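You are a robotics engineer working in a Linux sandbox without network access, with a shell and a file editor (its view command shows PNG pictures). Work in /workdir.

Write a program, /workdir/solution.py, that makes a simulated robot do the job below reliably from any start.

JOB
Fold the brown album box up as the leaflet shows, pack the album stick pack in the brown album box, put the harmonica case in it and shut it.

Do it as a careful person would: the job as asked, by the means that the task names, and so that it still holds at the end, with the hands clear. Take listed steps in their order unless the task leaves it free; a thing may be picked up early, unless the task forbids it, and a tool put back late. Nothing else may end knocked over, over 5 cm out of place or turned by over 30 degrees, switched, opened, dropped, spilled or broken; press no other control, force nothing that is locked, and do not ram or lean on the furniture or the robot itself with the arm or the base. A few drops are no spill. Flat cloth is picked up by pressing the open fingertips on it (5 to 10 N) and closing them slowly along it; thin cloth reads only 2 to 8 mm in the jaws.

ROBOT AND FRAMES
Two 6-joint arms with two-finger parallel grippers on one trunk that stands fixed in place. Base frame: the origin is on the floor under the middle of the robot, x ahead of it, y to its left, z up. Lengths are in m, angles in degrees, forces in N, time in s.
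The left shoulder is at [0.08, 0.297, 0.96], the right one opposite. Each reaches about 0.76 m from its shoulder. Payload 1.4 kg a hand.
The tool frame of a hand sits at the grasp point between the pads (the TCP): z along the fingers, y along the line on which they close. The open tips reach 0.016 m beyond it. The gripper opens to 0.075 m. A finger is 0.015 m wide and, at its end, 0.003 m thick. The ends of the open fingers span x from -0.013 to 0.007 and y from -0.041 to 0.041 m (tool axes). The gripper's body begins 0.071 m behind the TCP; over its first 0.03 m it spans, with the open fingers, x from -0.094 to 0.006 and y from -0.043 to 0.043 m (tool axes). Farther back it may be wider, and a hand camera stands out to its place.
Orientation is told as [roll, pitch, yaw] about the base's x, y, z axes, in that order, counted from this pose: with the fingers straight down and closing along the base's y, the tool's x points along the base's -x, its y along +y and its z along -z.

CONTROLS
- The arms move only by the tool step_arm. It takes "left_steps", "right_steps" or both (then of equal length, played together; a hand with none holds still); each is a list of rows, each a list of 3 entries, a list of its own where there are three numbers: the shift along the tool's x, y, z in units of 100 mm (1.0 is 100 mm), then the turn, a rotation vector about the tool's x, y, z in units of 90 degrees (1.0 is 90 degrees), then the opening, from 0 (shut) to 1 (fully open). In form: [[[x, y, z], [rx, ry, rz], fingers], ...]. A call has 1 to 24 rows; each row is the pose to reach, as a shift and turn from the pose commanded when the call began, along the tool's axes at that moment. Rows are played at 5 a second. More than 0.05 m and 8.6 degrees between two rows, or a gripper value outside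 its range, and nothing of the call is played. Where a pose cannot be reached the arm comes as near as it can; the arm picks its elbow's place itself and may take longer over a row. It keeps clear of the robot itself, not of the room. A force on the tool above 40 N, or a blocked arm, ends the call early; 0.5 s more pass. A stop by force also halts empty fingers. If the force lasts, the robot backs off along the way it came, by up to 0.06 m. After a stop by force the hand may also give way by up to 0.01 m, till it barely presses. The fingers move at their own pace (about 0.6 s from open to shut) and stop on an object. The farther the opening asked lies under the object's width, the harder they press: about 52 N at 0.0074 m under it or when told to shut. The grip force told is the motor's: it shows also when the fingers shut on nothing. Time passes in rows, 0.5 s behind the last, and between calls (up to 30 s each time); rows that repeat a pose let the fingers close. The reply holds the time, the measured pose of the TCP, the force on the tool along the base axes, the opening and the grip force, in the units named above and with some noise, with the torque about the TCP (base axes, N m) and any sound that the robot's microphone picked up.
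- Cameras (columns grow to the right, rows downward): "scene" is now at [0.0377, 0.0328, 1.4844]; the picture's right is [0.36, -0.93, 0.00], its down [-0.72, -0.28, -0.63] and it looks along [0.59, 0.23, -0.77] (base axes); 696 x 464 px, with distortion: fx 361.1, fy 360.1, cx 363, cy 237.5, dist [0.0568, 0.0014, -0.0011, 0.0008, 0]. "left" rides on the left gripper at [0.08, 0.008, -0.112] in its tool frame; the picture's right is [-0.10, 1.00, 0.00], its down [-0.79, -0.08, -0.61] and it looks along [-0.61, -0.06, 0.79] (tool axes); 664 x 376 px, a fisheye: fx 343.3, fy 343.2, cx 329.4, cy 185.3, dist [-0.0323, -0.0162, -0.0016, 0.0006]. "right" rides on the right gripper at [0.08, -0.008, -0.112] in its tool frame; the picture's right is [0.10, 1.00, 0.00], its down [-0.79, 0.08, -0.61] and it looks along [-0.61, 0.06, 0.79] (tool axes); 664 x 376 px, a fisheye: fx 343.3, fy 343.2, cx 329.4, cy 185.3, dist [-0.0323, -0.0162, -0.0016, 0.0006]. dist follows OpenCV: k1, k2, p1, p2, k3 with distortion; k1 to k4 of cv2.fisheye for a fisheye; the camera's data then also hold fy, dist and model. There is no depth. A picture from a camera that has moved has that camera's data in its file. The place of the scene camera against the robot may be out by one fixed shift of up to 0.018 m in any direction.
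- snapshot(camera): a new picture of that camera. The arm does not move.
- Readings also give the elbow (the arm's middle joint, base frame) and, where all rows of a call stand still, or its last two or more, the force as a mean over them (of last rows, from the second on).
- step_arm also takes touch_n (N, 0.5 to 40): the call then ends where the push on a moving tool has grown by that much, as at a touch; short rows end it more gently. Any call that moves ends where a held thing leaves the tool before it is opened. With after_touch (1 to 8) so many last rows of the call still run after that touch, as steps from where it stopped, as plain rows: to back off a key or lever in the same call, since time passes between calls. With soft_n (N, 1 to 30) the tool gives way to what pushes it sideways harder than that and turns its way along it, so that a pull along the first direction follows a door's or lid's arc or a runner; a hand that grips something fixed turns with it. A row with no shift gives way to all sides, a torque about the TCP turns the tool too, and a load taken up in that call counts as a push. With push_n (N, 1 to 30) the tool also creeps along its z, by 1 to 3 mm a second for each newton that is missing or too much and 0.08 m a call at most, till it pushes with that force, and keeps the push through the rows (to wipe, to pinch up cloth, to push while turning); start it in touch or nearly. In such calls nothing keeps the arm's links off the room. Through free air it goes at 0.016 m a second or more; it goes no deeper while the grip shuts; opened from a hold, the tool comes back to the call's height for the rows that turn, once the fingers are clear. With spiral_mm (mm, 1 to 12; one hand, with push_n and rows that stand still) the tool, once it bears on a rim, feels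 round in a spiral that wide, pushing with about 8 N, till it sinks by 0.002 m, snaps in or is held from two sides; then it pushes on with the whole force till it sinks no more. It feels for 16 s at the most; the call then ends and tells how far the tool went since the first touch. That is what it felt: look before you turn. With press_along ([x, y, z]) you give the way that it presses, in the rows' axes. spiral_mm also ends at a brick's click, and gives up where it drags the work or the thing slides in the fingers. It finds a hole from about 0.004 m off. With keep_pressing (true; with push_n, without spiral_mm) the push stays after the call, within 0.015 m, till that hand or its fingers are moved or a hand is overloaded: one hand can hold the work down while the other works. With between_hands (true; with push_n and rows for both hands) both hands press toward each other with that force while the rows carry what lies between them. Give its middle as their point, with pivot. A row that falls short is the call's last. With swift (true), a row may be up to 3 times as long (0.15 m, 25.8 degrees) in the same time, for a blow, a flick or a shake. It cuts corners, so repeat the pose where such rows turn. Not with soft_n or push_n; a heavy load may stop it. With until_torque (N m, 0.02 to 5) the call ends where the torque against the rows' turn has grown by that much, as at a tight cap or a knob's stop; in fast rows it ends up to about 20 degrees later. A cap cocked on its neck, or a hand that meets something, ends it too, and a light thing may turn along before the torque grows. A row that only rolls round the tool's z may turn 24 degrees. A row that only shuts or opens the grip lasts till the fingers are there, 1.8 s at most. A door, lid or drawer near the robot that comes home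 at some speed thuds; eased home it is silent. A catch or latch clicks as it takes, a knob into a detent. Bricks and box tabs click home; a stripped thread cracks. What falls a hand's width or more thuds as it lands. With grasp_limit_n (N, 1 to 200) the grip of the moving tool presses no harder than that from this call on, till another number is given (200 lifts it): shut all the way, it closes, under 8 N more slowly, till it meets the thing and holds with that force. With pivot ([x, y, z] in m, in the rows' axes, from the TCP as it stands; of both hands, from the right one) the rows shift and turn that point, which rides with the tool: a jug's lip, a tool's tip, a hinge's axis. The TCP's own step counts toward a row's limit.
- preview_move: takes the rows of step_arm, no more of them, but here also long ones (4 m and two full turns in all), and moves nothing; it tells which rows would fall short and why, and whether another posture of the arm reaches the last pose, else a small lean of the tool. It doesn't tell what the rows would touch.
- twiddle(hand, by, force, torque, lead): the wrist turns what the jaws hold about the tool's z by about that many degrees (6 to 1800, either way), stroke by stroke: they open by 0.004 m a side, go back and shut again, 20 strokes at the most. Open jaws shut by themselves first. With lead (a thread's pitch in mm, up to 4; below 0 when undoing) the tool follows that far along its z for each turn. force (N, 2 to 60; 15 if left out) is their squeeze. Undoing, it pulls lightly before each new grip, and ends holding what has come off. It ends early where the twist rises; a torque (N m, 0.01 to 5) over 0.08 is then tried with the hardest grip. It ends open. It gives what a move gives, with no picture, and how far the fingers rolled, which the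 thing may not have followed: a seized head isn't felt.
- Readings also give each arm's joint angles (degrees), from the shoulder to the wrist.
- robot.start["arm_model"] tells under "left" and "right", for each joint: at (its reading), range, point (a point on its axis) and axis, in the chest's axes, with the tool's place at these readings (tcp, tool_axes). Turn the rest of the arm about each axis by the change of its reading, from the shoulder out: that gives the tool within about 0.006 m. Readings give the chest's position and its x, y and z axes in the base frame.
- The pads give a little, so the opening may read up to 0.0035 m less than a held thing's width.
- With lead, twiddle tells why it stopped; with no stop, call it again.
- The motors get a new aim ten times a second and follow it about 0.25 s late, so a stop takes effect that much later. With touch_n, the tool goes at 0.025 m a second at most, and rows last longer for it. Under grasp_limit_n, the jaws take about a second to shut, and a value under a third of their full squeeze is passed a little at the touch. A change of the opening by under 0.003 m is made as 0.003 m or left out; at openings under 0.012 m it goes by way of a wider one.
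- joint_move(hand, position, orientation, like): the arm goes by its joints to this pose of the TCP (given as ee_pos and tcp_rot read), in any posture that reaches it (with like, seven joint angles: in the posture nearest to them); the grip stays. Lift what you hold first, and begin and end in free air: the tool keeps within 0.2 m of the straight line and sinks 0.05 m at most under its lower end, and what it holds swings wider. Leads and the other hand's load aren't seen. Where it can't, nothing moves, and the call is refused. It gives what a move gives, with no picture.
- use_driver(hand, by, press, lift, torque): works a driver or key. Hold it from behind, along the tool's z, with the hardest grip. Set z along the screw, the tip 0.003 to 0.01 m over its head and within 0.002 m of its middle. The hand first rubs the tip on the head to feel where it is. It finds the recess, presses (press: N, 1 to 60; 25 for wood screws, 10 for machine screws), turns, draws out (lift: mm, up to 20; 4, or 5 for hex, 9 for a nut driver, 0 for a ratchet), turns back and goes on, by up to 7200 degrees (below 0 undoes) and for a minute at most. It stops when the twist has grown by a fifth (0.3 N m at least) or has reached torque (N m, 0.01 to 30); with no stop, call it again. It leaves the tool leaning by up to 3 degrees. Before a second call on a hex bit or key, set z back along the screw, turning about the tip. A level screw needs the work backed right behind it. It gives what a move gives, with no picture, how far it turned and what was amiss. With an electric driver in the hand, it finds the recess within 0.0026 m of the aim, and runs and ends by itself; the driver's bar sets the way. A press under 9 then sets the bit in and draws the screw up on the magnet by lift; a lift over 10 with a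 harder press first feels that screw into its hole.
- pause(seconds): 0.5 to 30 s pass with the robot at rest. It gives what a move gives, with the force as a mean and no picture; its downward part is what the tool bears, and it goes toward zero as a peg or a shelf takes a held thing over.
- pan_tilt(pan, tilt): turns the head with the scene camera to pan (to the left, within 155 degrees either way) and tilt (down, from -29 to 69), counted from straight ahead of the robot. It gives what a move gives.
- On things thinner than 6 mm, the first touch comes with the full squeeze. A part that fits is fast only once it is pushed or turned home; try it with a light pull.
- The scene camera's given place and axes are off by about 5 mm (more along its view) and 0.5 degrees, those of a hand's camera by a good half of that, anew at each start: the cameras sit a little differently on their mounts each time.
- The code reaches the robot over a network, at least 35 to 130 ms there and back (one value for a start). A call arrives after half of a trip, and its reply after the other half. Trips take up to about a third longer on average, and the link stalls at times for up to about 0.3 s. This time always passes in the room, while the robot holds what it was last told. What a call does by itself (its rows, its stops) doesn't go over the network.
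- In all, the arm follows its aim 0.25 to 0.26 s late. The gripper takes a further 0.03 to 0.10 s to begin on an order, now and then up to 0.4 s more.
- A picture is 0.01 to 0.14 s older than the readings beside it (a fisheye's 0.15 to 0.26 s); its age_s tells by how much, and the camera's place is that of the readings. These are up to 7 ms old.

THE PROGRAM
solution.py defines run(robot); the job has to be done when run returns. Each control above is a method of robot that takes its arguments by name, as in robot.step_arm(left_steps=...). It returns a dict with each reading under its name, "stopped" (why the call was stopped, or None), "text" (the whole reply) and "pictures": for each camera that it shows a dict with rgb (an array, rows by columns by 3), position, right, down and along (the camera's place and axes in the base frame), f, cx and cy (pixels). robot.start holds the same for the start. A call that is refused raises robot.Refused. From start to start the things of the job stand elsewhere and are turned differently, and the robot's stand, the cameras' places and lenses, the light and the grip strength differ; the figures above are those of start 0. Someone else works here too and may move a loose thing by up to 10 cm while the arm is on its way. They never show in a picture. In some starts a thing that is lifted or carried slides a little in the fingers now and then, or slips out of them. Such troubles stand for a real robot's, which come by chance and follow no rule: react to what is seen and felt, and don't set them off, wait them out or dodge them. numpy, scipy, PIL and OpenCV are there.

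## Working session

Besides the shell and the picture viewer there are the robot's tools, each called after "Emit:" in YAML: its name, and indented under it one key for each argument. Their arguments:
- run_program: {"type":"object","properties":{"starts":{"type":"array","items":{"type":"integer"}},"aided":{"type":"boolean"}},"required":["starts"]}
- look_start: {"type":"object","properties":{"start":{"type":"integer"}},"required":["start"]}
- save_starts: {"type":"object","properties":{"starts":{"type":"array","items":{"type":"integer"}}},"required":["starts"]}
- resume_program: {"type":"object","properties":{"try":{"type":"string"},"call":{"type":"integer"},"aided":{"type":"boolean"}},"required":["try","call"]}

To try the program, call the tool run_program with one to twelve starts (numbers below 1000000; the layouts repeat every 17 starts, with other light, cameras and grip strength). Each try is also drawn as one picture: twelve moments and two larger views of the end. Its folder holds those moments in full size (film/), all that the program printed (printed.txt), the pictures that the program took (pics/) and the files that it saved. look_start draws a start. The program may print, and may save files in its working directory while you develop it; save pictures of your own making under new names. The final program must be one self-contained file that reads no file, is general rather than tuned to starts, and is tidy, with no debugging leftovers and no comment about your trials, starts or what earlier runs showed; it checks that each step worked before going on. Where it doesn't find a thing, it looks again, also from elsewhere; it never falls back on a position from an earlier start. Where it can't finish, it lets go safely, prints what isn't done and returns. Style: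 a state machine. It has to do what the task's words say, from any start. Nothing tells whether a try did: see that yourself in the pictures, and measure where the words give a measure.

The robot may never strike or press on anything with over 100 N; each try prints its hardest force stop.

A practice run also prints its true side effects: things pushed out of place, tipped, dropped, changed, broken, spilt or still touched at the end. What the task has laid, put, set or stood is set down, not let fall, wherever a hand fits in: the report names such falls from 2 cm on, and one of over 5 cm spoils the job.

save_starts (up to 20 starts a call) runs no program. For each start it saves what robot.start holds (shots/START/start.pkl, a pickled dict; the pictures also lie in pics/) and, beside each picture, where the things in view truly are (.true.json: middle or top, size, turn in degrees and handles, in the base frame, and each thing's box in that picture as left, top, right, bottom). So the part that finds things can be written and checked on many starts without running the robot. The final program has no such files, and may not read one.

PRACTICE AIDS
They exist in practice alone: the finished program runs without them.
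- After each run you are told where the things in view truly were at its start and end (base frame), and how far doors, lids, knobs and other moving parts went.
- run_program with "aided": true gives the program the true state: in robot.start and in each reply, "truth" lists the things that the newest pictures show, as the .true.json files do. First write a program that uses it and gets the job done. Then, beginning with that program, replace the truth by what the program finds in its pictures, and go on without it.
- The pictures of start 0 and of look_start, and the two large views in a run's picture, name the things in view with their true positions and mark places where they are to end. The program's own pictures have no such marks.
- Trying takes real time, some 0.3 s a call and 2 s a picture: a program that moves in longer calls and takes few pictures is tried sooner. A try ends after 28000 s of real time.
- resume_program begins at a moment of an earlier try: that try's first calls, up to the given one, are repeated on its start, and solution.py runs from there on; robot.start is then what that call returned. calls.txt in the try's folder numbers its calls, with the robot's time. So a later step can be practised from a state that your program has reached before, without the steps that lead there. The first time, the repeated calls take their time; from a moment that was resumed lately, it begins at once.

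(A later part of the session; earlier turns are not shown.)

```bash
cd /workdir/dev; cat src/65_bench.py; ls ../runs/100_start87 | tail -40 | tr '\n' ' '
```

```text
# ---------------------------------------------------------------- the robot at its table

class Trouble(Exception):
    """A step cannot be finished."""


class Setback(Exception):
    """A step has to be begun anew."""


class Bench:
    """Looking, moving the hands through free air and sliding the box."""

    def __init__(self, robot):
        self.rig = Rig(robot)
        self.belief, self.arms = self.rig.belief, self.rig.arms
        self.site = self.planner = None
        self.loose = []         # the items that still lie on the table
        self.unsure = {}        # the range in which each crease may be that was worked since the last look
        self.locked = ()        # the creases that can move no more
        self.watcher = None     # the arm that took the last look, if nothing was touched since

    def angle(self, crease):
        return self.belief.angles()[crease]

    def obstacles(self, but=None):
        """Points on the tops of the things on the table."""
        return np.vstack([CARD.points(self.belief.frames(), slice(1, None, 9))]
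                         + [item.top() for item in self.loose if item is not but])

    def leeway(self, p, R, width, but=None):
        """How far a hand at these poses is, in mm, from the things on the table."""
        middles, radii = hand_balls(p, R, width)
        apart = middles[..., None, :] - self.obstacles(but)
        apart[..., 2] = np.maximum(apart[..., 2], 0)
        return (np.minimum(np.linalg.norm(apart, axis=-1).min(-1), self.site.clearance(middles)) - radii).min(-1) * 1000

    def headroom(self, arm, p, R, width):
        """How far a hand at these poses is, in mm, from the table, the things on it and the other hand."""
        other = next(a for a in self.arms.values() if a is not arm)
        (middles, radii), (others, sizes) = hand_balls(p, R, width), hand_balls(*other.tool(), other.width)
        apart = (np.linalg.norm(middles[..., None, :] - others, axis=-1) - sizes).min(-1)
        return np.minimum(self.leeway(p, R, width),
                          (np.minimum(apart, middles[..., 2] - TABLE) - 0.02 - radii).min(-1) * 1000)

    def travel(self, arm, pose):
        """Takes a hand to a pose by the lowest way that is clear."""
        def links(pose, up=0.0, back=0.0):
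            home = unit((ROOT[arm.hand] - pose.tcp) * (1, 1, 0))
            q = self.belief.link_angles(arm.hand, pose.tcp + EZ * up + home * back, pose.R)[0]
            return np.clip(q, JOINT_LOW + (1, 1, 18, 1, 1, 1), JOINT_HIGH - 1)

        here, rated = arm.here(), []
        for up, back in ((0, 0), (0.03, 0), (0.07, 0.01), (0.12, 0.04), (0.17, 0.08)):
            path = [links(here), links(here, up, back), links(pose, up, back), links(pose)]
            path = path if up else path[::3]
            samples = np.vstack([np.linspace(a, b, 3 + joint_rows(arm.hand, a, b)) for a, b in zip(path, path[1:])])
            p, R = (np.array(part) for part in zip(*[self.belief.true_link(arm.hand, q) for q in samples]))
            room = self.headroom(arm, p, R, max(pose.width, arm.width)) if self.site else np.full(2, 99)
            rated.append((min(room.min() - min(room[0] - 4, room[-1] - 4, 30), 0), -up, path))
            if rated[-1][0] == 0:
                break
        return arm.swing(max(rated, key=lambda r: r[:2])[2], pose.aim)

    def park(self, arm):
        heading = 56 * np.sign(ROOT[arm.hand][1])
        pose = Pose(ROOT[arm.hand] + (*polar(0.27, heading), 0.06), facing(heading, 15), FULL_OPEN)
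        return np.linalg.norm(arm.here().at - pose.at) < 0.04 or self.travel(arm, pose)

    def park_both(self):
        """Parks the hands; one that finds the other in its way goes again."""
        for arm in [arm for arm in self.arms.values() if not self.park(arm)]:
            self.park(arm)

    def let_go(self):
        """Stops pushing, opens both hands where they are, and takes them back, up and away."""
        low = {arm: [arm.here()] for arm in self.arms.values() if arm.here().at[2] < TABLE + 0.13}
        for arm in self.arms.values():
            arm.lead = np.zeros(3)
        if low:
            self.rig.move(low)
        for arm in reversed(low):
            here = arm.here()
            loose, back = here.but(width=min(here.width + 0.02, FULL_OPEN)), here.at - here.R[:, 2] * 0.04
            arm.glide(loose, dwell=3, grasp_limit_n=200)
            arm.glide(loose.but(at=back), loose.but(at=(*back[:2], max(back[2], TABLE + 0.1))))
        self.park_both()

    def call_on(self, *hands):
        """Parks the hand that is not needed; gives the first of those that are."""
        for hand, arm in self.arms.items():
            if hand not in hands and not self.park(arm):
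                self.park_both()
        return self.arms[hands[0]]

    def touched(self, **unsure):
        """Notes that the card was handled, and between which angles these creases may now stand."""
        self.watcher = None
        self.belief.loosen(self.belief.part["box"], (4, 4, 2))
        for crease, angle in self.belief.angles().items():
            if crease not in self.locked:
                self.belief.loosen(self.belief.slot(crease), 1.5 if abs(angle) > 3 else 0.2)
        for crease, (low, likely, high) in unsure.items():
            self.belief.reset(self.belief.slot(crease), likely, 4)
            self.unsure[crease] = (low, high)

    def glance(self, arm, span=0.03, turn=4, doubting=False, least=0.6):
        """Measures the card with a hand's camera where it is, if need be doubting all creases; tells whether it was found."""
        view = self.rig.view(arm.hand)
        standing = {crease: (angle - 22, angle + 22) for crease, angle in self.belief.angles().items()
                    if angle > 30 and crease not in self.locked}
        found = locate(self.belief, view, self.unsure, span, turn, least) \
            or doubting and locate(self.belief, view, {**standing, **self.unsure}, span, turn)
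        if found:
            self.watcher, self.unsure = arm, {}
        return found

    def look(self, arm, pose):
        """Measures the card with a hand's camera at this pose; where that fails, from higher up and with the head's."""
        if self.watcher is arm and np.linalg.norm(arm.here().tcp - pose.tcp) < 0.025 \
                and np.linalg.norm(rotvec(arm.here().R.T @ pose.R)) < 12:
            return
        self.belief.loosen(self.belief.part["box"], (1, 1, 0.3))
        before = self.belief.box
        for up, span, turn in ((0, 0.03, 4), (0.05, 0.06, 12)):
            self.travel(arm, pose.but(at=pose.at + EZ * up))
            if self.glance(arm, span, turn, up > 0):
                if np.linalg.norm((self.belief.box - before) * (1, 1, 3)) > 35:
                    raise Setback
                return
        self.park_both()
        self.belief.loosen(self.belief.part["box"], (15, 15, 6))
        if not any(locate(self.belief, view, self.unsure, 0.15, 40) for view in self.head_views()):
            raise Trouble("the box is not found as it should be")
        raise Setback

    def tell_apart(self, arm, guesses):
        """Finds which of several guesses at the creases is right, with a hand's camera if one is given and will do."""
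        self.touched()
        self.unsure = {}
        if arm and best_guess(self.belief, self.rig.view(arm.hand), guesses, 0.04, 6):
            return
        if not any(best_guess(self.belief, view, guesses, *search)
                   for view in self.head_views() for search in ((0.03, 4), (0.14, 32))):
            raise Trouble("the box is not found as it should be")

    def head_views(self):
        """Pictures of the table by the head's camera, each from another direction."""
        for pan, tilt in ((20, 52), (0, 48), (38, 56), (-12, 45)):
            self.rig.call("pan_tilt", pan=pan, tilt=tilt)
            self.rig.call("pause", seconds=0.5)
            yield self.rig.view("scene")

    def spot_items(self, items, view):
        """Measures items in a picture; tells whether all of them were in it."""
        return all([item.find(view, self.belief.camera(view)[0], self.site.table) for item in items])

    def get_ready(self, arm, kind, way):
        """Looks at the card from where a stroke begins; gives that stroke."""
        self.look(arm, kind(self.belief.frames(), *way).outline[0])
        return kind(self.belief.frames(), *way)

    def walls(self):
        """The sides that stand high enough to be taken hold of."""
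        return [side for side in ("side L", "side R") if self.angle(side) > 65]

    def grip_for(self, route):
        """A way to hold the box that takes it far along a route, and for how many of its stops; None if there is none."""
        for kind, choices in ((WallHolder, [self.walls()]), (Dragger, [])):
            role = Role(ROOT, kind, *choices, *kind.WAYS)
            for cast in list(role.strokes):
                above = kind(self.belief.frames(), *cast[0][1]).outline[0]
                if self.leeway(above.tcp, above.R, above.width) < 0:
                    del role.strokes[cast]
            for count in range(len(route), 1, -1) if role.strokes else ():
                rating, ((hand, way),) = role.best(self.site, route[:count])
                if rating > 4:
                    return kind, hand, way, count
        return None

    def slide_box(self, route, kind, hand, way, count):
        """Slides the box along a route, as far as one grip takes it."""
        arm = self.call_on(hand)
        grip = self.get_ready(arm, kind, way)
        if np.linalg.norm((self.belief.box - route[0]) * (1, 1, 3)) > 25:
            return
        grip.take(arm)
        stops = route[:count] + np.linspace(self.belief.box - route[0], 0, count)
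        grips = [kind(CARD.frames(stop, self.belief.angles()), *way) for stop in stops[1:]]
        arm.glide(*[grip.sliding(unit((stops[-1] - stops[0]) * (1, 1, 0))) for grip in grips], speed=0.1, spin=30, dwell=2)
        grips[-1].leave(arm)
        self.belief.reset(self.belief.part["box"], stops[-1], (5, 5, 4))
        self.touched()
        self.get_ready(arm, kind, way)

    def route_for(self, steps):
        return self.planner.route(steps, self.belief.box, self.belief.angles(), self.loose)

    def make_room(self, steps):
        """Slides the box, if need be, till the first of the steps can be done; gives each role's arm and way."""
        for tried in range(7):
            rating, cast = steps[0].best(self.site, [self.belief.box])
            overhang, grip = -self.site.footing(self.belief.box[None])[0] * 1000, None
            rating = min(rating, max(12 - overhang, 1)) if overhang < 85 else 0
            if rating <= 0 or rating < 7 and (self.walls() or overhang > 35) and tried < 3:
                if self.loose and not tried:
                    self.spot_items(self.loose, self.rig.view("scene"))
                route, promised = self.route_for(steps)
                grip = promised >= max(rating + 4, 3) and self.grip_for(route)
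            if grip:
                self.slide_box(route, *grip)
            elif rating > 0:
                self.call_on(*[hand for hand, _ in cast])
                return [(self.arms[hand], way) for hand, way in cast]
            else:
                break
        raise Trouble("there is no place for the box where the hands can work on it")
v0068.pkl v0075.pkl v0077.pkl v0088.pkl v0098.pkl v0108.pkl v0118.pkl v0121.pkl v0130.pkl v0134.pkl v0141.pkl v0143.pkl v0152.pkl v0154.pkl v0163.pkl v0166.pkl v0173.pkl v0176.pkl v0179.pkl v0214.pkl v0218.pkl v0225.pkl v0229.pkl v0238.pkl v0240.pkl v0257.pkl v0266.pkl v0275.pkl v0284.pkl v0293.pkl v0302.pkl v0311.pkl v0320.pkl v0329.pkl v0338.pkl v0347.pkl v0356.pkl v0365.pkl v0374.pkl v0383.pkl 
```

```bash
cd /workdir/dev; ls ../runs/100_start87 | head -40 | tr '\n' ' '; ls ../runs/100_start87/pics | sed -n '25,60p' | tr '\n' ' '; grep -n "class View" -A75 src/30_est.py; grep -n "ITEM" -B12 -A8 dbg.py
```

```text
calls.txt ck0022.bin ck0035.bin ck0045.bin ck0055.bin ck0065.bin ck0088.bin ck0098.bin ck0108.bin ck0118.bin ck0130.bin ck0152.bin ck0163.bin ck0213.bin ck0214.bin ck0238.bin ck0254.bin ck0264.bin ck0273.bin ck0282.bin ck0291.bin ck0300.bin ck0309.bin ck0318.bin ck0327.bin ck0336.bin ck0345.bin ck0354.bin ck0363.bin ck0372.bin ck0381.bin film film.png i0242.pkl i0254.pkl i0259.pkl i0268.pkl i0277.pkl i0286.pkl i0295.pkl 031_left.json 031_left.png 045_left.json 045_left.png 058_left.json 058_left.png 071_left.json 071_left.png 084_left.json 084_left.png 085_scene.json 085_scene.png 087_left.json 087_left.png 095_left.json 095_left.png 098_left.json 098_left.png 111_left.json 111_left.png 122_left.json 122_left.png 134_left.json 134_left.png 146_left.json 146_left.png 149_right.json 149_right.png 160_right.json 160_right.png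 161_scene.json 161_scene.png 164_left.json 164_left.png 172_left.json 172_left.png 63:class View:
64-    """One picture with the arms' readings at that time."""
65-
66-    def __init__(self, name, picture, arms):
67-        self.name, self.picture, self.arms = name, picture, arms
68-        self.rgb = cv2.GaussianBlur(picture["rgb"].astype(np.float32), (0, 0), 0.7)
69-        self.chroma = self.rgb / (self.rgb.sum(2, keepdims=True) + 25)
70-        red = self.chroma @ (1, 0, -1)
71-        grey = (abs(red) < 0.12) & (self.rgb.sum(2) > 200)
72-        grey &= red <= (np.percentile(red[grey], 30) if grey.any() else 0)
73-        self.neutral = np.median(self.chroma[grey], axis=0) if grey.any() else np.zeros(3)
74-        self.brown = self.tint((1, 0, -1))      # naught on the table, 0.16 on card
75-        self.blind = None
76-
77-    def tint(self, colour):
78-        return (self.chroma - self.neutral) @ np.array(colour, np.float32)
79-
80-    @cached_property
81-    def card(self):
82-        """One where the picture shows card, minus one where it shows none, naught where the robot is."""
83-        return np.clip((self.brown - 0.1) / 0.04, -1, 1) * (1 - self.blind)
84-
85-    @cached_property
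86-    def flutes(self):
87-        """How much the picture is speckled with small dark holes, as the card's cut edges are."""
88-        light = cv2.GaussianBlur(np.log(self.picture["rgb"].sum(2, dtype=np.float32) + 40), (0, 0), 0.6)
89-        spokes = [cv2.line(np.zeros((13, 13), np.uint8), *[tuple(np.round(polar(r, a) + 6).astype(int)) for r in (-6, 6)], 1)
90-                  for a in range(0, 180, 15)]
91-        holes = np.min([cv2.morphologyEx(light, cv2.MORPH_BLACKHAT, spoke) for spoke in spokes], 0)
92-        return cv2.GaussianBlur(holes, (0, 0), 1.3) * 1.8
93-
94-
95-# ---------------------------------------------------------------- what is known of the arms, cameras and card
96-
97-Fit = namedtuple("Fit", "merit x cov")
98-merit = attrgetter("merit")
99-
100-
101-class Belief:
102-    """Kalman filter over the errors of arms and cameras, the card's place and its creases' angles."""
103-
104-    FLEX = np.array([0, 0.03, 0.02, 0.4, 0.9, 0.7])       # degrees a N m that the readings miss
105-    PLAY = np.array([0.2, 0.05, 0.02, 0.05, 0.05, 0.04])   # degrees that a link trails its motor
106-    ARM = ([(0, s) for s in (1, 1.5, 2, 3.5, 1.5, 3.5)]                              # joint zeros
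107-           + [(0, 12), (0, 6), (0, 4), (0, 0.4), (-0.7, 0.6), (0, 0.3)]              # root
108-           + [(0, s) for s in (2.3, 2.3, 3.6, 0.3, 0.3, 0.3)]                        # camera mount
109-           + [(-0.4, 0.2), (0, 0.8), (-1.8, 0.9)])                                   # lens
110-    SCENE = [(0, s) for s in (12, 12, 14, 0.6, 0.6, 0.6, 0.5)]
111-    JITTER = (0.35, 0.35, 0.35, 0.1, 0.1, 0.1)
112-
113-    def __init__(self, start):
114-        blocks = {"left": self.ARM, "right": self.ARM, "scene": self.SCENE, "box": [(0, 1)] * 3,
115-                  "creases": [(0, 0.05)] * len(CREASES), "jitter": [(0, s) for s in self.JITTER]}
116-        ends = np.cumsum([len(b) for b in blocks.values()])
117-        self.part = {name: np.arange(end - len(b), end) for (name, b), end in zip(blocks.items(), ends)}
118-        prior = np.array(sum(blocks.values(), []), float)
119-        self.x, self.cov = prior[:, 0].copy(), np.diag(prior[:, 1] ** 2)
120-        self.mount = {}
121-        for hand in ROOT:
122-            picture, R = start["pictures"][hand], from_rpy(start[hand + "_tcp_rot"])
123-            axes = np.array([picture["right"], picture["down"], picture["along"]], float)
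124-            self.mount[hand] = ((np.array(picture["position"]) - start[hand + "_ee_pos"]) @ R, axes @ R)
125-
126-    def copy(self):
127-        twin = copy(self)
128-        twin.x, twin.cov = self.x.copy(), self.cov.copy()
129-        return twin
130-
131-    def adopt(self, fit, least=0.6):
132-        """Takes a fit over if it is good enough; tells whether it was."""
133-        good = fit.merit > least
134-        if good:
135-            self.x, self.cov = fit.x, fit.cov
136-        return good
137-
138-    # -- the card
94-    else: s = bstate(belief)
95-    P('%d LOOK %s %s %.2f %s' % (D['n'], view.name[0], 'ok' if ok else 'FAIL', D['share'], s))
96-    if OPT['mirror'] and 'box' in T:
97-        for k, v in tangles(T).items():
98-            if abs(A[k] - v) > 2.5 or not ok: belief.reset(belief.slot(k), v, 1)
99-        if ok and abs(belief.box - truepose(T) - D.setdefault('off', belief.box - truepose(T))).max() < 9: D['off'] = belief.box - truepose(T)
100-        elif 'off' in D: belief.reset(belief.part['box'], truepose(T) + D['off'], (1.5, 1.5, .5)); P('  box mirrored'); return True
101-    return ok
102-_find = Item.find
103-def _item_find(self, view, camera, table):
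104-    ok = _find(self, view, camera, table); t = D['T'].get(self.name); b = D['rig'].belief
105-    if view.name != 'scene': dump_view(view, 'i', x=b.x.copy(), cov=b.cov.copy(), mount=b.mount, item=self.name, table=(table.place, table.turn))
106:    P('%d ITEM %s %s %s' % (D['n'], self.name[:5], view.name[0], 'no' if not ok else '%s %.0f' % (self.footing.place[:2] * 1e3, self.footing.turn)), 'true %s %.0f' % (np.array(t['centre']) * 1e3, t['yaw']) if t else '')
107-    return ok
108-Item.find = _item_find
109-_room = Bench.make_room
110-def _make_room(self, steps):
111-    t0 = time.process_time(); r = _room(self, steps); P('ROOM', [(a.hand[0], *[getattr(x, 'name', x) for x in w]) for a, w in r], "'%.0f')" % steps[0].best(self.site, [self.belief.box])[0], self.belief.box); return r
112-Bench.make_room = _make_room
113-_place = Planner.route
114-def _placed(self, *a):
```

```bash
cd /workdir/dev; cat vv.py; grep -n "def dump_view" -A10 dbg.py; ls *.py | tr '\n' ' '; ls ../runs/*/i0*.pkl | wc -l
```

```text
# vv.py scale RUN_start:vNNNN ... : re-runs locate offline and draws the result
import sys,pickle,glob,numpy as np,cv2
from lib import *
import lib
lib.OPT['save']=False
def load_view(spec):
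    run,name=spec.split(':'); run=run if '_' in run else run+'_'; d=pickle.load(open(sorted(glob.glob(f'/workdir/runs/{run.replace("_","_start")}{"*" if run.endswith("_") else ""}/{name}.pkl'))[0],'rb'))
    v=View(d['name'],{**d['pic'],'rgb':cv2.imdecode(d['pic']['rgb'],1)},d['arms'])
    b=Belief.__new__(Belief); S=pickle.load(open(sorted(glob.glob('/workdir/shots/*/start.pkl'))[0],'rb')); b.__init__(S); b.x,b.cov,b.mount=d['x'].copy(),d['cov'].copy(),d['mount']; b.admit(v)
    return b,v,d
if __name__=='__main__':
    ims=[]; sc=float(sys.argv[1])
    for spec in sys.argv[2:]:
        b,v,d=load_view(spec); lib.D['T']=d['T']; lib.D['fresh']=d['fresh']
        lib.best_guess(b,v,d['guesses'],d['span'],d['turn']) if 'guesses' in d else lib.locate(b,v,d['unsure'],d['span'],d['turn'])
        ims.append(overlay(b,v,sc,lib.D['fit'].x))
    W=max(i.shape[1] for i in ims); H=max(i.shape[0] for i in ims); ims=[np.pad(i,((0,H-i.shape[0]),(0,W-i.shape[1]),(0,0))) for i in ims]; n=2 if W<800 and len(ims)>1 else 1; ims+=[ims[0]*0]*(-len(ims)%n)
    cv2.imwrite('/tmp/m.png',np.vstack([np.hstack(ims[i:i+n]) for i in range(0,len(ims),n)]))
87:def dump_view(view, name, **k):
88-    if OPT['save']: pickle.dump(dict(name=view.name, pic={**view.picture, 'rgb': cv2.imencode('.png', view.picture['rgb'])[1]}, arms=view.arms, T=dict(D['T']), fresh=list(D['fresh']), **k), open('%s%04d.pkl' % (name, D['n']), 'wb'))
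89-_locate = locate
90-def locate(belief, view, unsure=None, span=0.03, turn=4, least=0.6):
91-    dump_view(view, 'v', x=belief.x.copy(), cov=belief.cov.copy(), mount=belief.mount, unsure=dict(unsure or {}), span=span, turn=turn); t0 = time.process_time()
92-    ok = _locate(belief, view, unsure, span, turn, least); T = D['T']; s = ''; A = belief.angles()
93-    if 'box' in T: s = 'dbox%s%s' % (belief.box - truepose(T), '' if 'box' in D.get('fresh', T) else '?'); s += ''.join(' %s=%.0f/%.0f' % (short(k), A[k], v) for k, v in tangles(T).items() if abs(A[k] - v) > 2.9 or k in (unsure or {}))
94-    else: s = bstate(belief)
95-    P('%d LOOK %s %s %.2f %s' % (D['n'], view.name[0], 'ok' if ok else 'FAIL', D['share'], s))
96-    if OPT['mirror'] and 'box' in T:
97-        for k, v in tangles(T).items():
base0.py base1.py cal1.py cal2.py cal3.py ck.py dbg.py e1.py e2.py e3.py e4.py e5.py e6.py ed.py embed.py f1.py f1t.py f2.py f3.py fing.py geo.py iv.py lay.py lib.py lifts.py maps.py mock.py mont.py o.py p1.py pinch.py r1.py r2.py r3.py r4.py r5.py sol_094.py st.py stat1.py stat2.py t.py t_col.py t_col2.py t_col3.py t_col4.py t_item.py t_scan.py tools.py tv.py vis.py vv.py x1.py x2.py x3.py x4.py xp.py 489
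```

```bash
cd /workdir/dev; cat iv.py; cat > /tmp/iv2.py <<'E'
import sys; sys.path.insert(0,'/workdir/dev')
from vv import *
ims=[]
for spec in sys.argv[1:]:
    b,v,d=load_view(spec); it=[i for i in packing_list() if i.name==d['item']][0]
    t=v.tint(it.colour.T).min(-1)
    im=v.picture['rgb'][...,::-1].copy()
    m=np.zeros_like(im); m[...,1]=np.clip(t*1000,0,255); m[...,2]=(t>0.13)*255; m[...,0]=v.blind*255
    print(spec,v.neutral,t.max())
    ims.append(np.hstack([im,m]))
cv2.imwrite('/tmp/m.png',np.vstack(ims))
E
python3 /tmp/iv2.py 100_87:i0259 100_89:i0243
```

```text
import sys,pickle,numpy as np,cv2
from lib import *
ims=[]
for f in sys.argv[2:]:
    d=pickle.load(open(f'/workdir/runs/{sys.argv[1]}/{f}.pkl','rb')); rgb=cv2.imdecode(d['pic']['rgb'],1); v=View(d['name'],{**d['pic'],'rgb':rgb},d['arms']); im=rgb[:,:,::-1].copy()
    for it in packing_list():
        m=((v.tint(it.colour)>0.13)&(v.blind==0)).astype(np.uint8); cv2.drawContours(im,cv2.findContours(m,cv2.RETR_LIST,cv2.CHAIN_APPROX_NONE)[0],-1,(0,255,0),1)
    ims.append(im)
cv2.imwrite('/tmp/m.png',np.hstack(ims))
100_87:i0259 [0.3 0.3 0.3] 0.6753093
100_89:i0243 [0.3 0.3 0.3] 0.42447305
```

View /tmp/m.png

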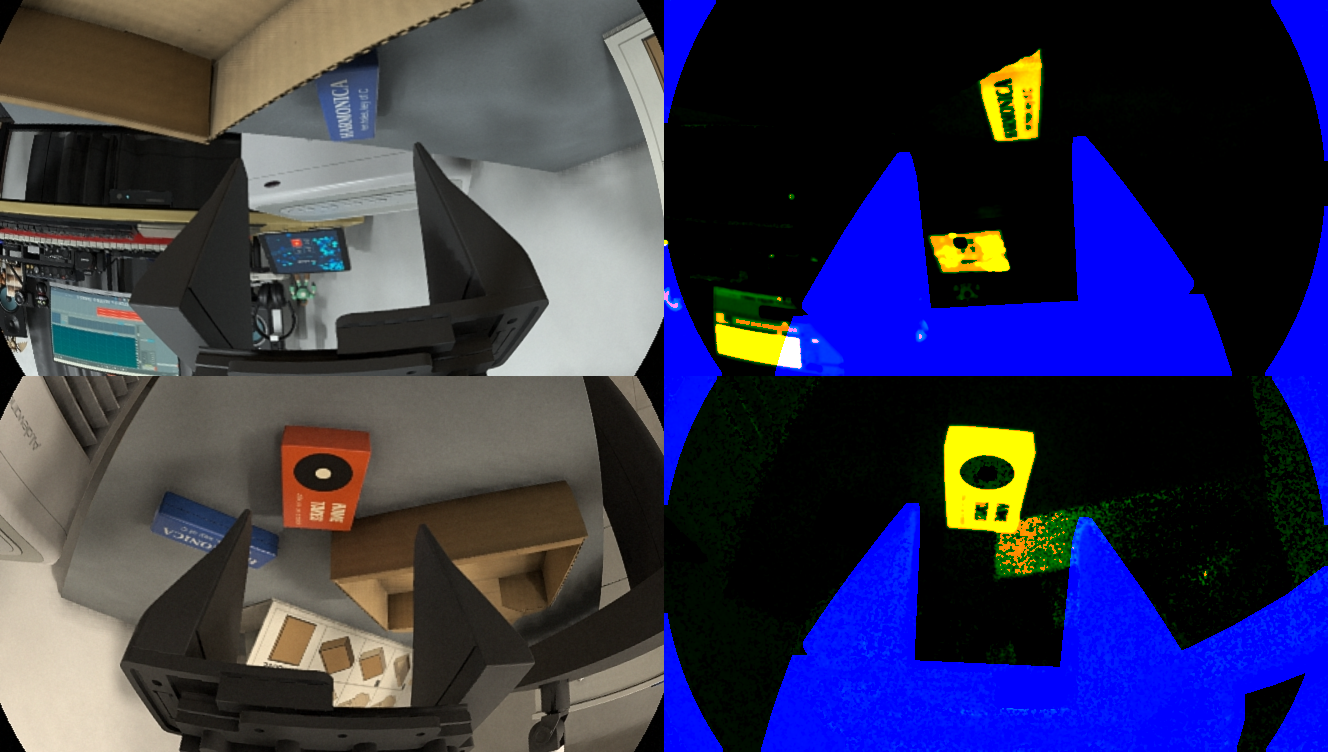

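```bash
cd /workdir/dev; cat t_item.py; grep -n "class Packer" -A95 src/55_strokes.py
```

```text
from lib import *
from lay import truth,truepose
ims=[]
for s in (0,1,3,4,7,12,13,14):
    D=pickle.load(open(f'scans/{s}.pkl','rb')); b=Belief(D['start']); v=View('scene',*D['views'][0]); b.admit(v); T=truth(s)
    b.reset(b.part['box'],truepose(T)*[1e3,1e3,1],[.1,.1,.1]); 
    for r in ((12,8,5,3),(5,3)): b.x,b.cov,share,n=b.fit_card(v,r)
    cam=b.camera(v)[0]
    for it in packing_list():
        t=T[it.name]; it.footing=Footing(t['centre'],t['yaw']); px=cam.project(it.corners()); c=px.mean(0).astype(int); x0,y0=c-32
        lv=v.rgb@it.colour/(v.rgb.sum(2)+25)
        a=cv2.resize(v.picture['rgb'][y0:y0+64,x0:x0+64,::-1],None,fx=3.5,fy=3.5,interpolation=cv2.INTER_NEAREST); m=cv2.resize((lv[y0:y0+64,x0:x0+64]>0.2).astype(np.uint8),None,fx=3.5,fy=3.5,interpolation=cv2.INTER_NEAREST)
        cv2.drawContours(a,cv2.findContours(m,cv2.RETR_LIST,cv2.CHAIN_APPROX_NONE)[0],-1,(0,255,0),1)
        cv2.polylines(a,[cv2.convexHull(((px-(x0,y0)+.5)*3.5).astype(np.int32))],True,(0,255,255),1); ims.append(a)
cv2.imwrite('/tmp/m.png',np.vstack([np.hstack(ims[i:i+8]) for i in (0,8)]))
188:class Packer:
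189-    """Holds an item by its long sides; the hand may lean along the item."""
190-
191-    WAYS = ((0, 180), range(-20, 45, 5))
192-
193-    def __init__(self, frames, item, turn, lean):
194-        self.item, self.lean, self.cost = item, lean, abs(lean) / 10
195-        self.berth = Footing(on_card(frames, item.berth, 7, 0), bearing(frames[0][0][:, 1]) + turn)
196-
197-    @property
198-    def outline(self):
199-        return [self.vantage(self.berth), self.pose(self.berth, 70, WIDE), self.pose(self.berth, THICK)]
200-
201-    def vantage(self, footing):
202-        pose = self.pose(footing, 0, WIDE)
203-        back = pose.R @ (0.02, 0, -0.075)
204-        return pose.but(at=pose.at + back + EZ * (0.07 - back[2]))
205-
206-    def pose(self, footing, up, spare=0, press=0, shut=False):
207-        """The fingertips are at the item when that stands `up` mm over this footing."""
208-        return Pose(footing.place + EZ * (up + 7) / 1000, facing(footing.turn, self.lean),
209-                    min(self.item.size[1] + spare / 1000, FULL_OPEN), push=-EZ * press, aim=0 if shut else None)
210-
211-    def holds(self, arm):
212-        return abs(arm.width - self.item.size[1]) < 0.006
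213-
214-    def take(self, arm):
215-        footing = self.item.footing
216-        arm.glide(self.pose(footing, 35, 20), self.pose(footing, 0, 20), speed=0.05)
217-        arm.glide(self.pose(footing, 0, 3), dwell=1)
218-        arm.glide(self.pose(footing, 0, shut=True), dwell=8, grasp_limit_n=25)
219-        return self.holds(arm)
220-
221-    def way(self, hand, start, obstacles):
222-        """Poses that take the item from this footing to over its berth, no higher than it and the hand need."""
223-        places = np.linspace(start.place, self.berth.place, 16)
224-        turns = np.linspace(*[wrap(end.turn - bearing(end.place - ROOT[hand])) for end in (start, self.berth)], 16)
225-        footings = [Footing(place, turn + bearing(place - ROOT[hand])) for place, turn in zip(places, turns)]
226-        ups = []
227-        for footing in footings:
228-            pose = self.pose(footing, 0)
229-            middles, radii = hand_balls(pose.tcp, pose.R, pose.width)
230-            feet, reach = np.vstack([middles - EZ * radii[:, None], footing.place]), np.append(radii + 0.025, 0.085)
231-            apart = obstacles[:, None] - feet
232-            ups.append(apart[np.linalg.norm(apart[..., :2], axis=-1) < reach][:, 2].max(initial=0) * 1000 + 13)
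233-        return [self.pose(footing, up, shut=True) for footing, up in zip(footings, ndimage.maximum_filter1d(ups, 3))]
234-
235-    def carry(self, arm, obstacles):
236-        """Sets the item down at its berth, or back where it was if the way is barred; tells whether it got there."""
237-        way = self.way(arm.hand, self.item.footing, obstacles)
238-        for part in (way[:1], way[1:8], way[8:], [self.pose(self.berth, 14, shut=True)]):
239-            went = arm.glide(*part, speed=0.1)
240-            if not self.holds(arm):
241-                return False
242-            if not went:
243-                arm.glide(*[self.pose(self.item.footing, up, shut=True) for up in (70, 11)])
244-                arm.glide(self.pose(self.item.footing, 0, press=3, shut=True), speed=0.02)
245-                return False
246-        arm.glide(self.pose(self.berth, THICK, press=3, shut=True), speed=0.02)
247-        return self.holds(arm)
248-
249-    def release(self, arm):
250-        here = arm.here().but(width=min(self.item.size[1] + 0.014, FULL_OPEN))
251-        arm.glide(here, dwell=3, grasp_limit_n=200)
252-        arm.glide(here.but(at=(*here.at[:2], TABLE + 0.08)))
253-
254-
255-class Puller:
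256-    """Draws an item nearer with the shut fingertips pressed on its top."""
257-
258-    WAYS = [(lean, roll) for lean in range(0, 64, 7) for roll in (0, 90, -90) if roll or lean < 45]
259-
260-    def __init__(self, hand, item, lean, roll):
261-        self.hand, self.item, self.lean, self.roll = hand, item, lean, roll
262-
263-    def pose(self, place, up=0, press=0, pull=(0, 0, 0)):
264-        R = facing(bearing(place - ROOT[self.hand]), self.lean, self.roll)
265-        return Pose((*place[:2], TABLE + self.item.size[2] + up / 1000), R, 0,
266-                    TIP - np.sign(R[2].round(2)) * (0.005, 0.003, 0), pull - EZ * press)
267-
268-    def draw(self, arm, goal):
269-        start = self.item.footing.place
270-        arm.glide(self.pose(start, 35), self.pose(start, 10))
271-        arm.glide(self.pose(start, press=4), speed=0.02)
272-        arm.glide(*[self.pose(at, press=4, pull=unit(goal - start) * 1.5) for at in np.linspace(start, goal, 6)],
273-                  speed=0.05)
274-        arm.glide(self.pose(goal), self.pose(goal, 50))
275-
276-
277-class Closer(Straddle):
278-    """Lifts the lid and brings it over; `total` is the lid's fold plus that of the back wall."""
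279-
280-    AJAR = 149
281-    WAYS = ((1, -1), range(-25, 26, 5))
282-
283-    def __init__(self, frames, flip, lean):
```

```bash
cd /workdir; for s in 60 91; do echo "#### $s"; sed -n '/^== lid 0/,$p' runs/100_start$s/log.txt | grep -v "travel\|pan_tilt" | cut -c1-170 | head -90; done
```

```text
#### 60
== lid 0 call 419 t=836 back=2 beL=86 beR=90 flap=54 front=90 feL=90 feR=90 inner=97 sL=90 sR=89 top=82 wL=96 wR=96
PLACE [462.3  59.4  36.2] -> [480.   60.   24.1] 4 21 cpu 0
421 LOOK l ok 0.85 dbox[-3.5 -0.9 -0.8]
422 take L (-97,29,26) w32
423 take L (-97,30,25) w2 g59
424 slide_box L (-74,38,25) w2 g59 box(481,58,25)
425 leave L (-74,38,25) w28
426 leave L (-72,38,82) w28
428 LOOK l ok 0.84 dbox[-2.5 -0.5 -0.7]
ROOM [('l', 1, 0), ('r', -1, 20)] '21') [478.4  57.9  24.1]
431 LOOK r ok 0.81 dbox[-1.6 -0.5 -0.4]
433 LOOK l ok 0.87 dbox[-1.8 -1.2 -0.1]
435 hold_down R B(-4,89) A(-4,89) th-40 w0 g45
436 hold_down R B(-4,61) A(-4,61) th-40 w0 g45
437 hold_down R B(-4,52) A(-4,52) th-40 w0 g45
438 hold_down R B(-11,51) A(-11,51) th-41 w0 g46 front=90
439 pry L B(239,15) A(239,15) th-50 w0 g43
440 pry L B(226,8) A(226,8) th-50 w0 g42
441 pry L B(223,-1) A(223,-1) th-50 w0 g43
442 pry L B(204,-1) A(204,-1) th-49 w0 g44
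443 pry L B(144,139) A(144,139) th-49 w0 g43 lid=13
444 pry L B(219,66) A(219,66) th-49 w0 g44 lid=-0
445 lift L B(190,9) A(190,9) th-50 w0 g43 back=10
446 lift L B(70,171) A(70,171) th-49 w0 g43 back=61 lid=11
447 lift L B(38,86) A(38,86) th-50 w0 g43 back=65 lid=7
448 stand_up L B(37,55) A(37,55) th-50 w0 g43 back=59
449 stand_up L B(26,58) A(26,58) th-48 w0 g43 back=69 lid=4
450 stand_up L B(10,62) A(10,62) th-46 w0 g43 back=83 beL=89
451 stand_up L B(1,63) A(1,63) th-44 w0 g43 back=90
452 stand_up L B(-11,118) A(-11,118) th-44 w0 g43 lid=11
453 stand_up L B(-30,118) A(-30,118) th-45 w0 g43 lid=24
454 stand_up L B(-42,109) A(-42,109) th-46 w0 g43 lid=35
455 stand_up L B(-46,94) A(-46,94) th-47 w0 g44 lid=46
456 sweep L B(-44,93) A(-44,93) th-35 w0 g43
457 sweep L B(-44,92) A(-44,92) th-35 w0 g43
458 sweep L B(-41,93) A(20,50) th-35 w75
459 settle L B(-42,85) A(5,36) th-46 w68 lid=50
460 settle L B(-44,77) A(3,28) th-46 w68 lid=57
461 settle L B(-43,76) A(4,27) th-46 w68
462 settle L B(-43,71) A(2,26) th-45 w64 lid=63
463 lid R (-35,-142,94) w0 g46
MODE 3
== tuck 0 call 463 t=910 back=90 beL=90 beR=90 flap=53 front=90 feL=90 feR=90 inner=96 lid=64 sL=90 sR=89 top=83 wL=96 wR=96
464 LOOK r ok 0.67 dbox[-1.1  1.6 -0.4] lid=64/64 beL=85/90 flap=50/53
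465 set_ajar L (-4,59,49) w68
466 set_ajar L (-4,58,50) w68
467 bend R B(-47,160) A(-14,138) th-35 w40
468 bend R B(-35,130) A(-2,108) th-35 w40
469 lead L (-4,58,54) w68 R B(-35,118) A(-3,95) th-35 w40 back=88 flap=61 lid=70
470 lead L (-5,57,54) w68 R B(-40,114) A(-8,91) th-35 w40 flap=74
471 lead L (-4,57,54) w68 R B(-47,108) A(-14,85) th-35 w40 back=85 flap=91 lid=73
472 lead L (-4,57,53) w68 R B(-47,106) A(-14,83) th-35 w40
FORCED bend [-14.1  82.7]
473 bend L (-2,60,53) w68 R B(59,89) A(59,89) th-45 w0 g43 flap=54 lid=67
FORCED let go
474 leave L B(91,106) A(145,53) th-45 w75 back=50 lid=40
475 let_go L (-3,201,79) w75 R (-36,-143,87) w0 g43
476 let_go R (-36,-143,86) w20
477 let_go R (-48,-169,113) w20
478 let_go L (-3,202,78) w75
479 let_go L (-5,228,107) w75
== check 0 call 481 t=943 back=50 beL=89 beR=89 flap=54 front=90 feL=90 feR=90 inner=96 lid=40 sL=89 sR=89 top=83 wL=96 wR=96
485 GUESS s ok 0.91 back=51/50 lid=39/40 flap=49/54 [479.1  59.8  24.1]
== lid 1 call 485 t=955 
ROOM [('l', 1, 0), ('r', -1, 20)] '21') [479.1  59.8  24.1]
487 LOOK r ok 0.84 dbox[-1.4 -0.9 -0.4] beL=85/89
489 hold_down R B(-1,90) A(-1,90) th-40 w0 g43
490 hold_down R B(-1,61) A(-1,61) th-40 w0 g43
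491 hold_down R B(-1,51) A(-1,51) th-40 w0 g43
492 hold_down R B(-7,50) A(-7,50) th-41 w0 g43
493 push_back L B(52,87) A(52,87) th-48 w0 g40
494 push_back L B(30,96) A(30,96) th-45 w0 g40 back=53
495 push_back L B(4,101) A(4,101) th-44 w0 g39 back=65 lid=44
496 push_back L B(-20,98) A(-20,98) th-45 w0 g40 back=75 lid=50
497 push_back L B(-42,87) A(-42,87) th-44 w0 g40 back=85 lid=57
498 sweep L B(-46,91) A(-46,91) th-33 w0 g39
499 sweep L B(-43,92) A(-43,92) th-33 w0 g40
500 sweep L B(-46,98) A(16,55) th-34 w75 back=80 lid=59
501 settle L B(-48,101) A(-2,52) th-46 w68 back=90 lid=48
502 settle L B(-47,101) A(-3,50) th-49 w67
503 settle L B(-45,101) A(-2,50) th-50 w67 beL=92
504 settle L B(-46,101) A(-2,50) th-49 w67 beL=99 beR=100
505 leave L B(91,108) A(144,55) th-45 w75 back=50 beL=89 lid=40
SETBACK ['wrapped', 'lid']
506 let_go L (-4,200,82) w75 R (3,-78,56) w0 g43 box(481,60,25)
507 let_go R (1,-76,57) w20
508 let_go R (-13,-100,100) w20 beR=93
509 let_go L (-4,201,82) w75
510 let_go L (-5,228,110) w75
== check 1 call 512 t=1007 
#### 91
== lid 0 call 482 t=974 back=2 beL=92 beR=90 flap=52 front=90 feL=90 feR=90 inner=96 sL=90 sR=89 top=83 wL=97 wR=100
ROOM [('l', 1, 10), ('r', -1, 5)] '24') [420.8  38.9  17.7]
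485 LOOK r ok 0.97 dbox[ 6.4  1.5 -0.1]
487 LOOK l ok 0.91 dbox[6.3 0.2 0.1]
489 hold_down R B(-2,88) A(-2,88) th-40 w0 g37
490 hold_down R B(-3,60) A(-3,60) th-40 w0 g37
491 hold_down R B(-2,52) A(-2,52) th-40 w0 g38
492 hold_down R B(-7,53) A(-7,53) th-41 w0 g37 front=90
493 pry L B(236,15) A(236,15) th-50 w0 g40
494 pry L B(225,7) A(225,7) th-50 w0 g40
495 pry L B(223,1) A(223,1) th-50 w0 g40
496 pry L B(194,2) A(194,2) th-50 w0 g40 back=5 flap=56
497 pry L B(136,135) A(136,135) th-50 w0 g40 back=36 flap=52 lid=12
498 pry L B(219,67) A(219,67) th-50 w0 g40 lid=-0
499 lift L B(190,11) A(190,11) th-50 w0 g40 back=11
500 lift L B(67,172) A(67,172) th-50 w0 g40 back=62 lid=11
501 lift L B(37,89) A(37,89) th-50 w0 g40 back=67 lid=7
502 stand_up L B(37,54) A(37,54) th-50 w0 g40 back=60
503 stand_up L B(23,59) A(23,59) th-49 w0 g40 back=72 lid=4
504 stand_up L B(12,63) A(12,63) th-46 w0 g40 back=82
505 stand_up L B(2,64) A(2,64) th-45 w0 g40 back=90
506 stand_up L B(-12,119) A(-12,119) th-44 w0 g40 lid=11
507 stand_up L B(-32,118) A(-32,118) th-45 w0 g40 lid=25
508 stand_up L B(-43,109) A(-43,109) th-46 w0 g40 lid=36
509 stand_up L B(-45,93) A(-45,93) th-47 w0 g40 lid=45
510 sweep L B(-43,93) A(-43,93) th-35 w0 g40
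511 sweep L B(-44,92) A(-44,92) th-36 w0 g40
512 sweep L B(-40,92) A(21,48) th-36 w75
513 settle L B(-41,84) A(6,35) th-46 w68 lid=50
514 settle L B(-45,78) A(2,29) th-46 w68 lid=57
515 settle L B(-46,77) A(1,27) th-47 w68
516 settle L B(-47,73) A(2,25) th-45 w68 lid=64
517 lid R (-33,-148,100) w0 g38
MODE 3
== tuck 0 call 517 t=1033 back=90 beL=92 beR=91 flap=51 front=89 feL=90 feR=90 inner=96 lid=64 sL=89 sR=89 top=83 wL=97 wR=99
518 LOOK r ok 0.83 dbox[ 7.7  2.1 -0.3] lid=66/64 flap=56/51
519 set_ajar L (-8,59,50) w72
520 set_ajar L (-7,59,51) w72
521 LOOK r ok 0.81 dbox[ 8.1  2.6 -0.4] back=87/90 lid=66/63 flap=56/51
522 set_ajar L (-7,60,53) w71
523 set_ajar L (-8,61,54) w71 lid=60
524 bend R B(-49,157) A(-17,134) th-35 w40
525 bend R B(-40,131) A(-7,108) th-35 w40 lid=65
526 lead L (-9,57,61) w71 R B(-39,120) A(-6,97) th-35 w40 flap=56 lid=69
527 lead L (-9,58,61) w72 R B(-42,112) A(-9,89) th-35 w40 flap=66 lid=71
528 lead L (-9,58,61) w72 R B(-42,105) A(-9,82) th-35 w40 back=88 flap=79 lid=75
529 lead L (-9,58,60) w72 R B(-44,106) A(-11,83) th-35 w40 flap=82 box(417,38,18)
FORCED bend [-11.   82.6]
530 bend L (-8,59,61) w71 R B(67,95) A(67,95) th-45 w0 g39 back=85 flap=53 lid=61
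FORCED let go
531 leave L B(92,107) A(145,54) th-45 w75 back=50 lid=41
532 let_go L (-7,201,83) w75 R (-38,-149,93) w0 g39
533 let_go R (-39,-148,91) w20
534 let_go R (-43,-178,121) w20
535 let_go L (-6,202,82) w75
536 let_go L (-0,229,111) w75
== check 0 call 538 t=1069 back=50 beL=91 beR=90 flap=53 front=90 feL=90 feR=90 inner=96 lid=41 sL=89 sR=89 top=83 wL=97 wR=99
542 GUESS s ok 0.91 back=50/50 lid=40/41 flap=68/53 [423.   37.2  18.2]
== lid 1 call 542 t=1082 
ROOM [('l', 1, 10), ('r', -1, 5)] '23') [423.   37.2  18.2]
544 LOOK r ok 0.89 dbox[6.4 3.1 0.2] beR=93/90
546 hold_down R B(-3,88) A(-3,88) th-40 w0 g40
547 hold_down R B(-2,59) A(-2,59) th-40 w0 g40
548 hold_down R B(-2,53) A(-2,53) th-40 w0 g40
549 hold_down R B(-7,53) A(-7,53) th-40 w0 g40
550 push_back L B(50,89) A(50,89) th-48 w0 g40
551 push_back L B(26,97) A(26,97) th-46 w0 g40 back=53
552 push_back L B(2,101) A(2,101) th-45 w0 g40 back=64 lid=45
553 push_back L B(-21,97) A(-21,97) th-45 w0 g40 back=74 lid=50
554 push_back L B(-43,88) A(-43,88) th-44 w0 g40 back=84 lid=55
555 sweep L B(-44,92) A(-44,92) th-33 w0 g40
556 sweep L B(-42,92) A(-42,92) th-33 w0 g40
557 sweep L B(-43,98) A(18,55) th-35 w75 back=79 lid=59
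558 settle L B(-45,97) A(2,48) th-46 w68 back=84 lid=51
559 settle L B(-47,97) A(-2,47) th-48 w68 back=90 lid=46
560 settle L B(-47,98) A(-2,47) th-49 w68
561 settle L B(-48,97) A(-3,47) th-48 w68 beR=94
562 leave L B(93,106) A(146,54) th-45 w75 back=50 lid=41
SETBACK ['wrapped', 'lid']
563 let_go L (-8,202,81) w75 R (4,-76,57) w0 g40
564 let_go R (2,-71,63) w20
565 let_go R (-0,-98,101) w20
566 let_go L (-7,203,78) w75
567 let_go L (-1,231,109) w75
== check 1 call 569 t=1132 
573 GUESS s ok 0.96 back=48/50 lid=42/41 flap=54/52 [423.   38.   18.1]
== lid 2 call 573 t=1144 
ROOM [('l', 1, 10), ('r', -1, 5)] '24') [423.   38.   18.1]
575 LOOK r ok 0.85 dbox[7.5 2.  0.2]
577 hold_down R B(-1,89) A(-1,89) th-40 w0 g40
```

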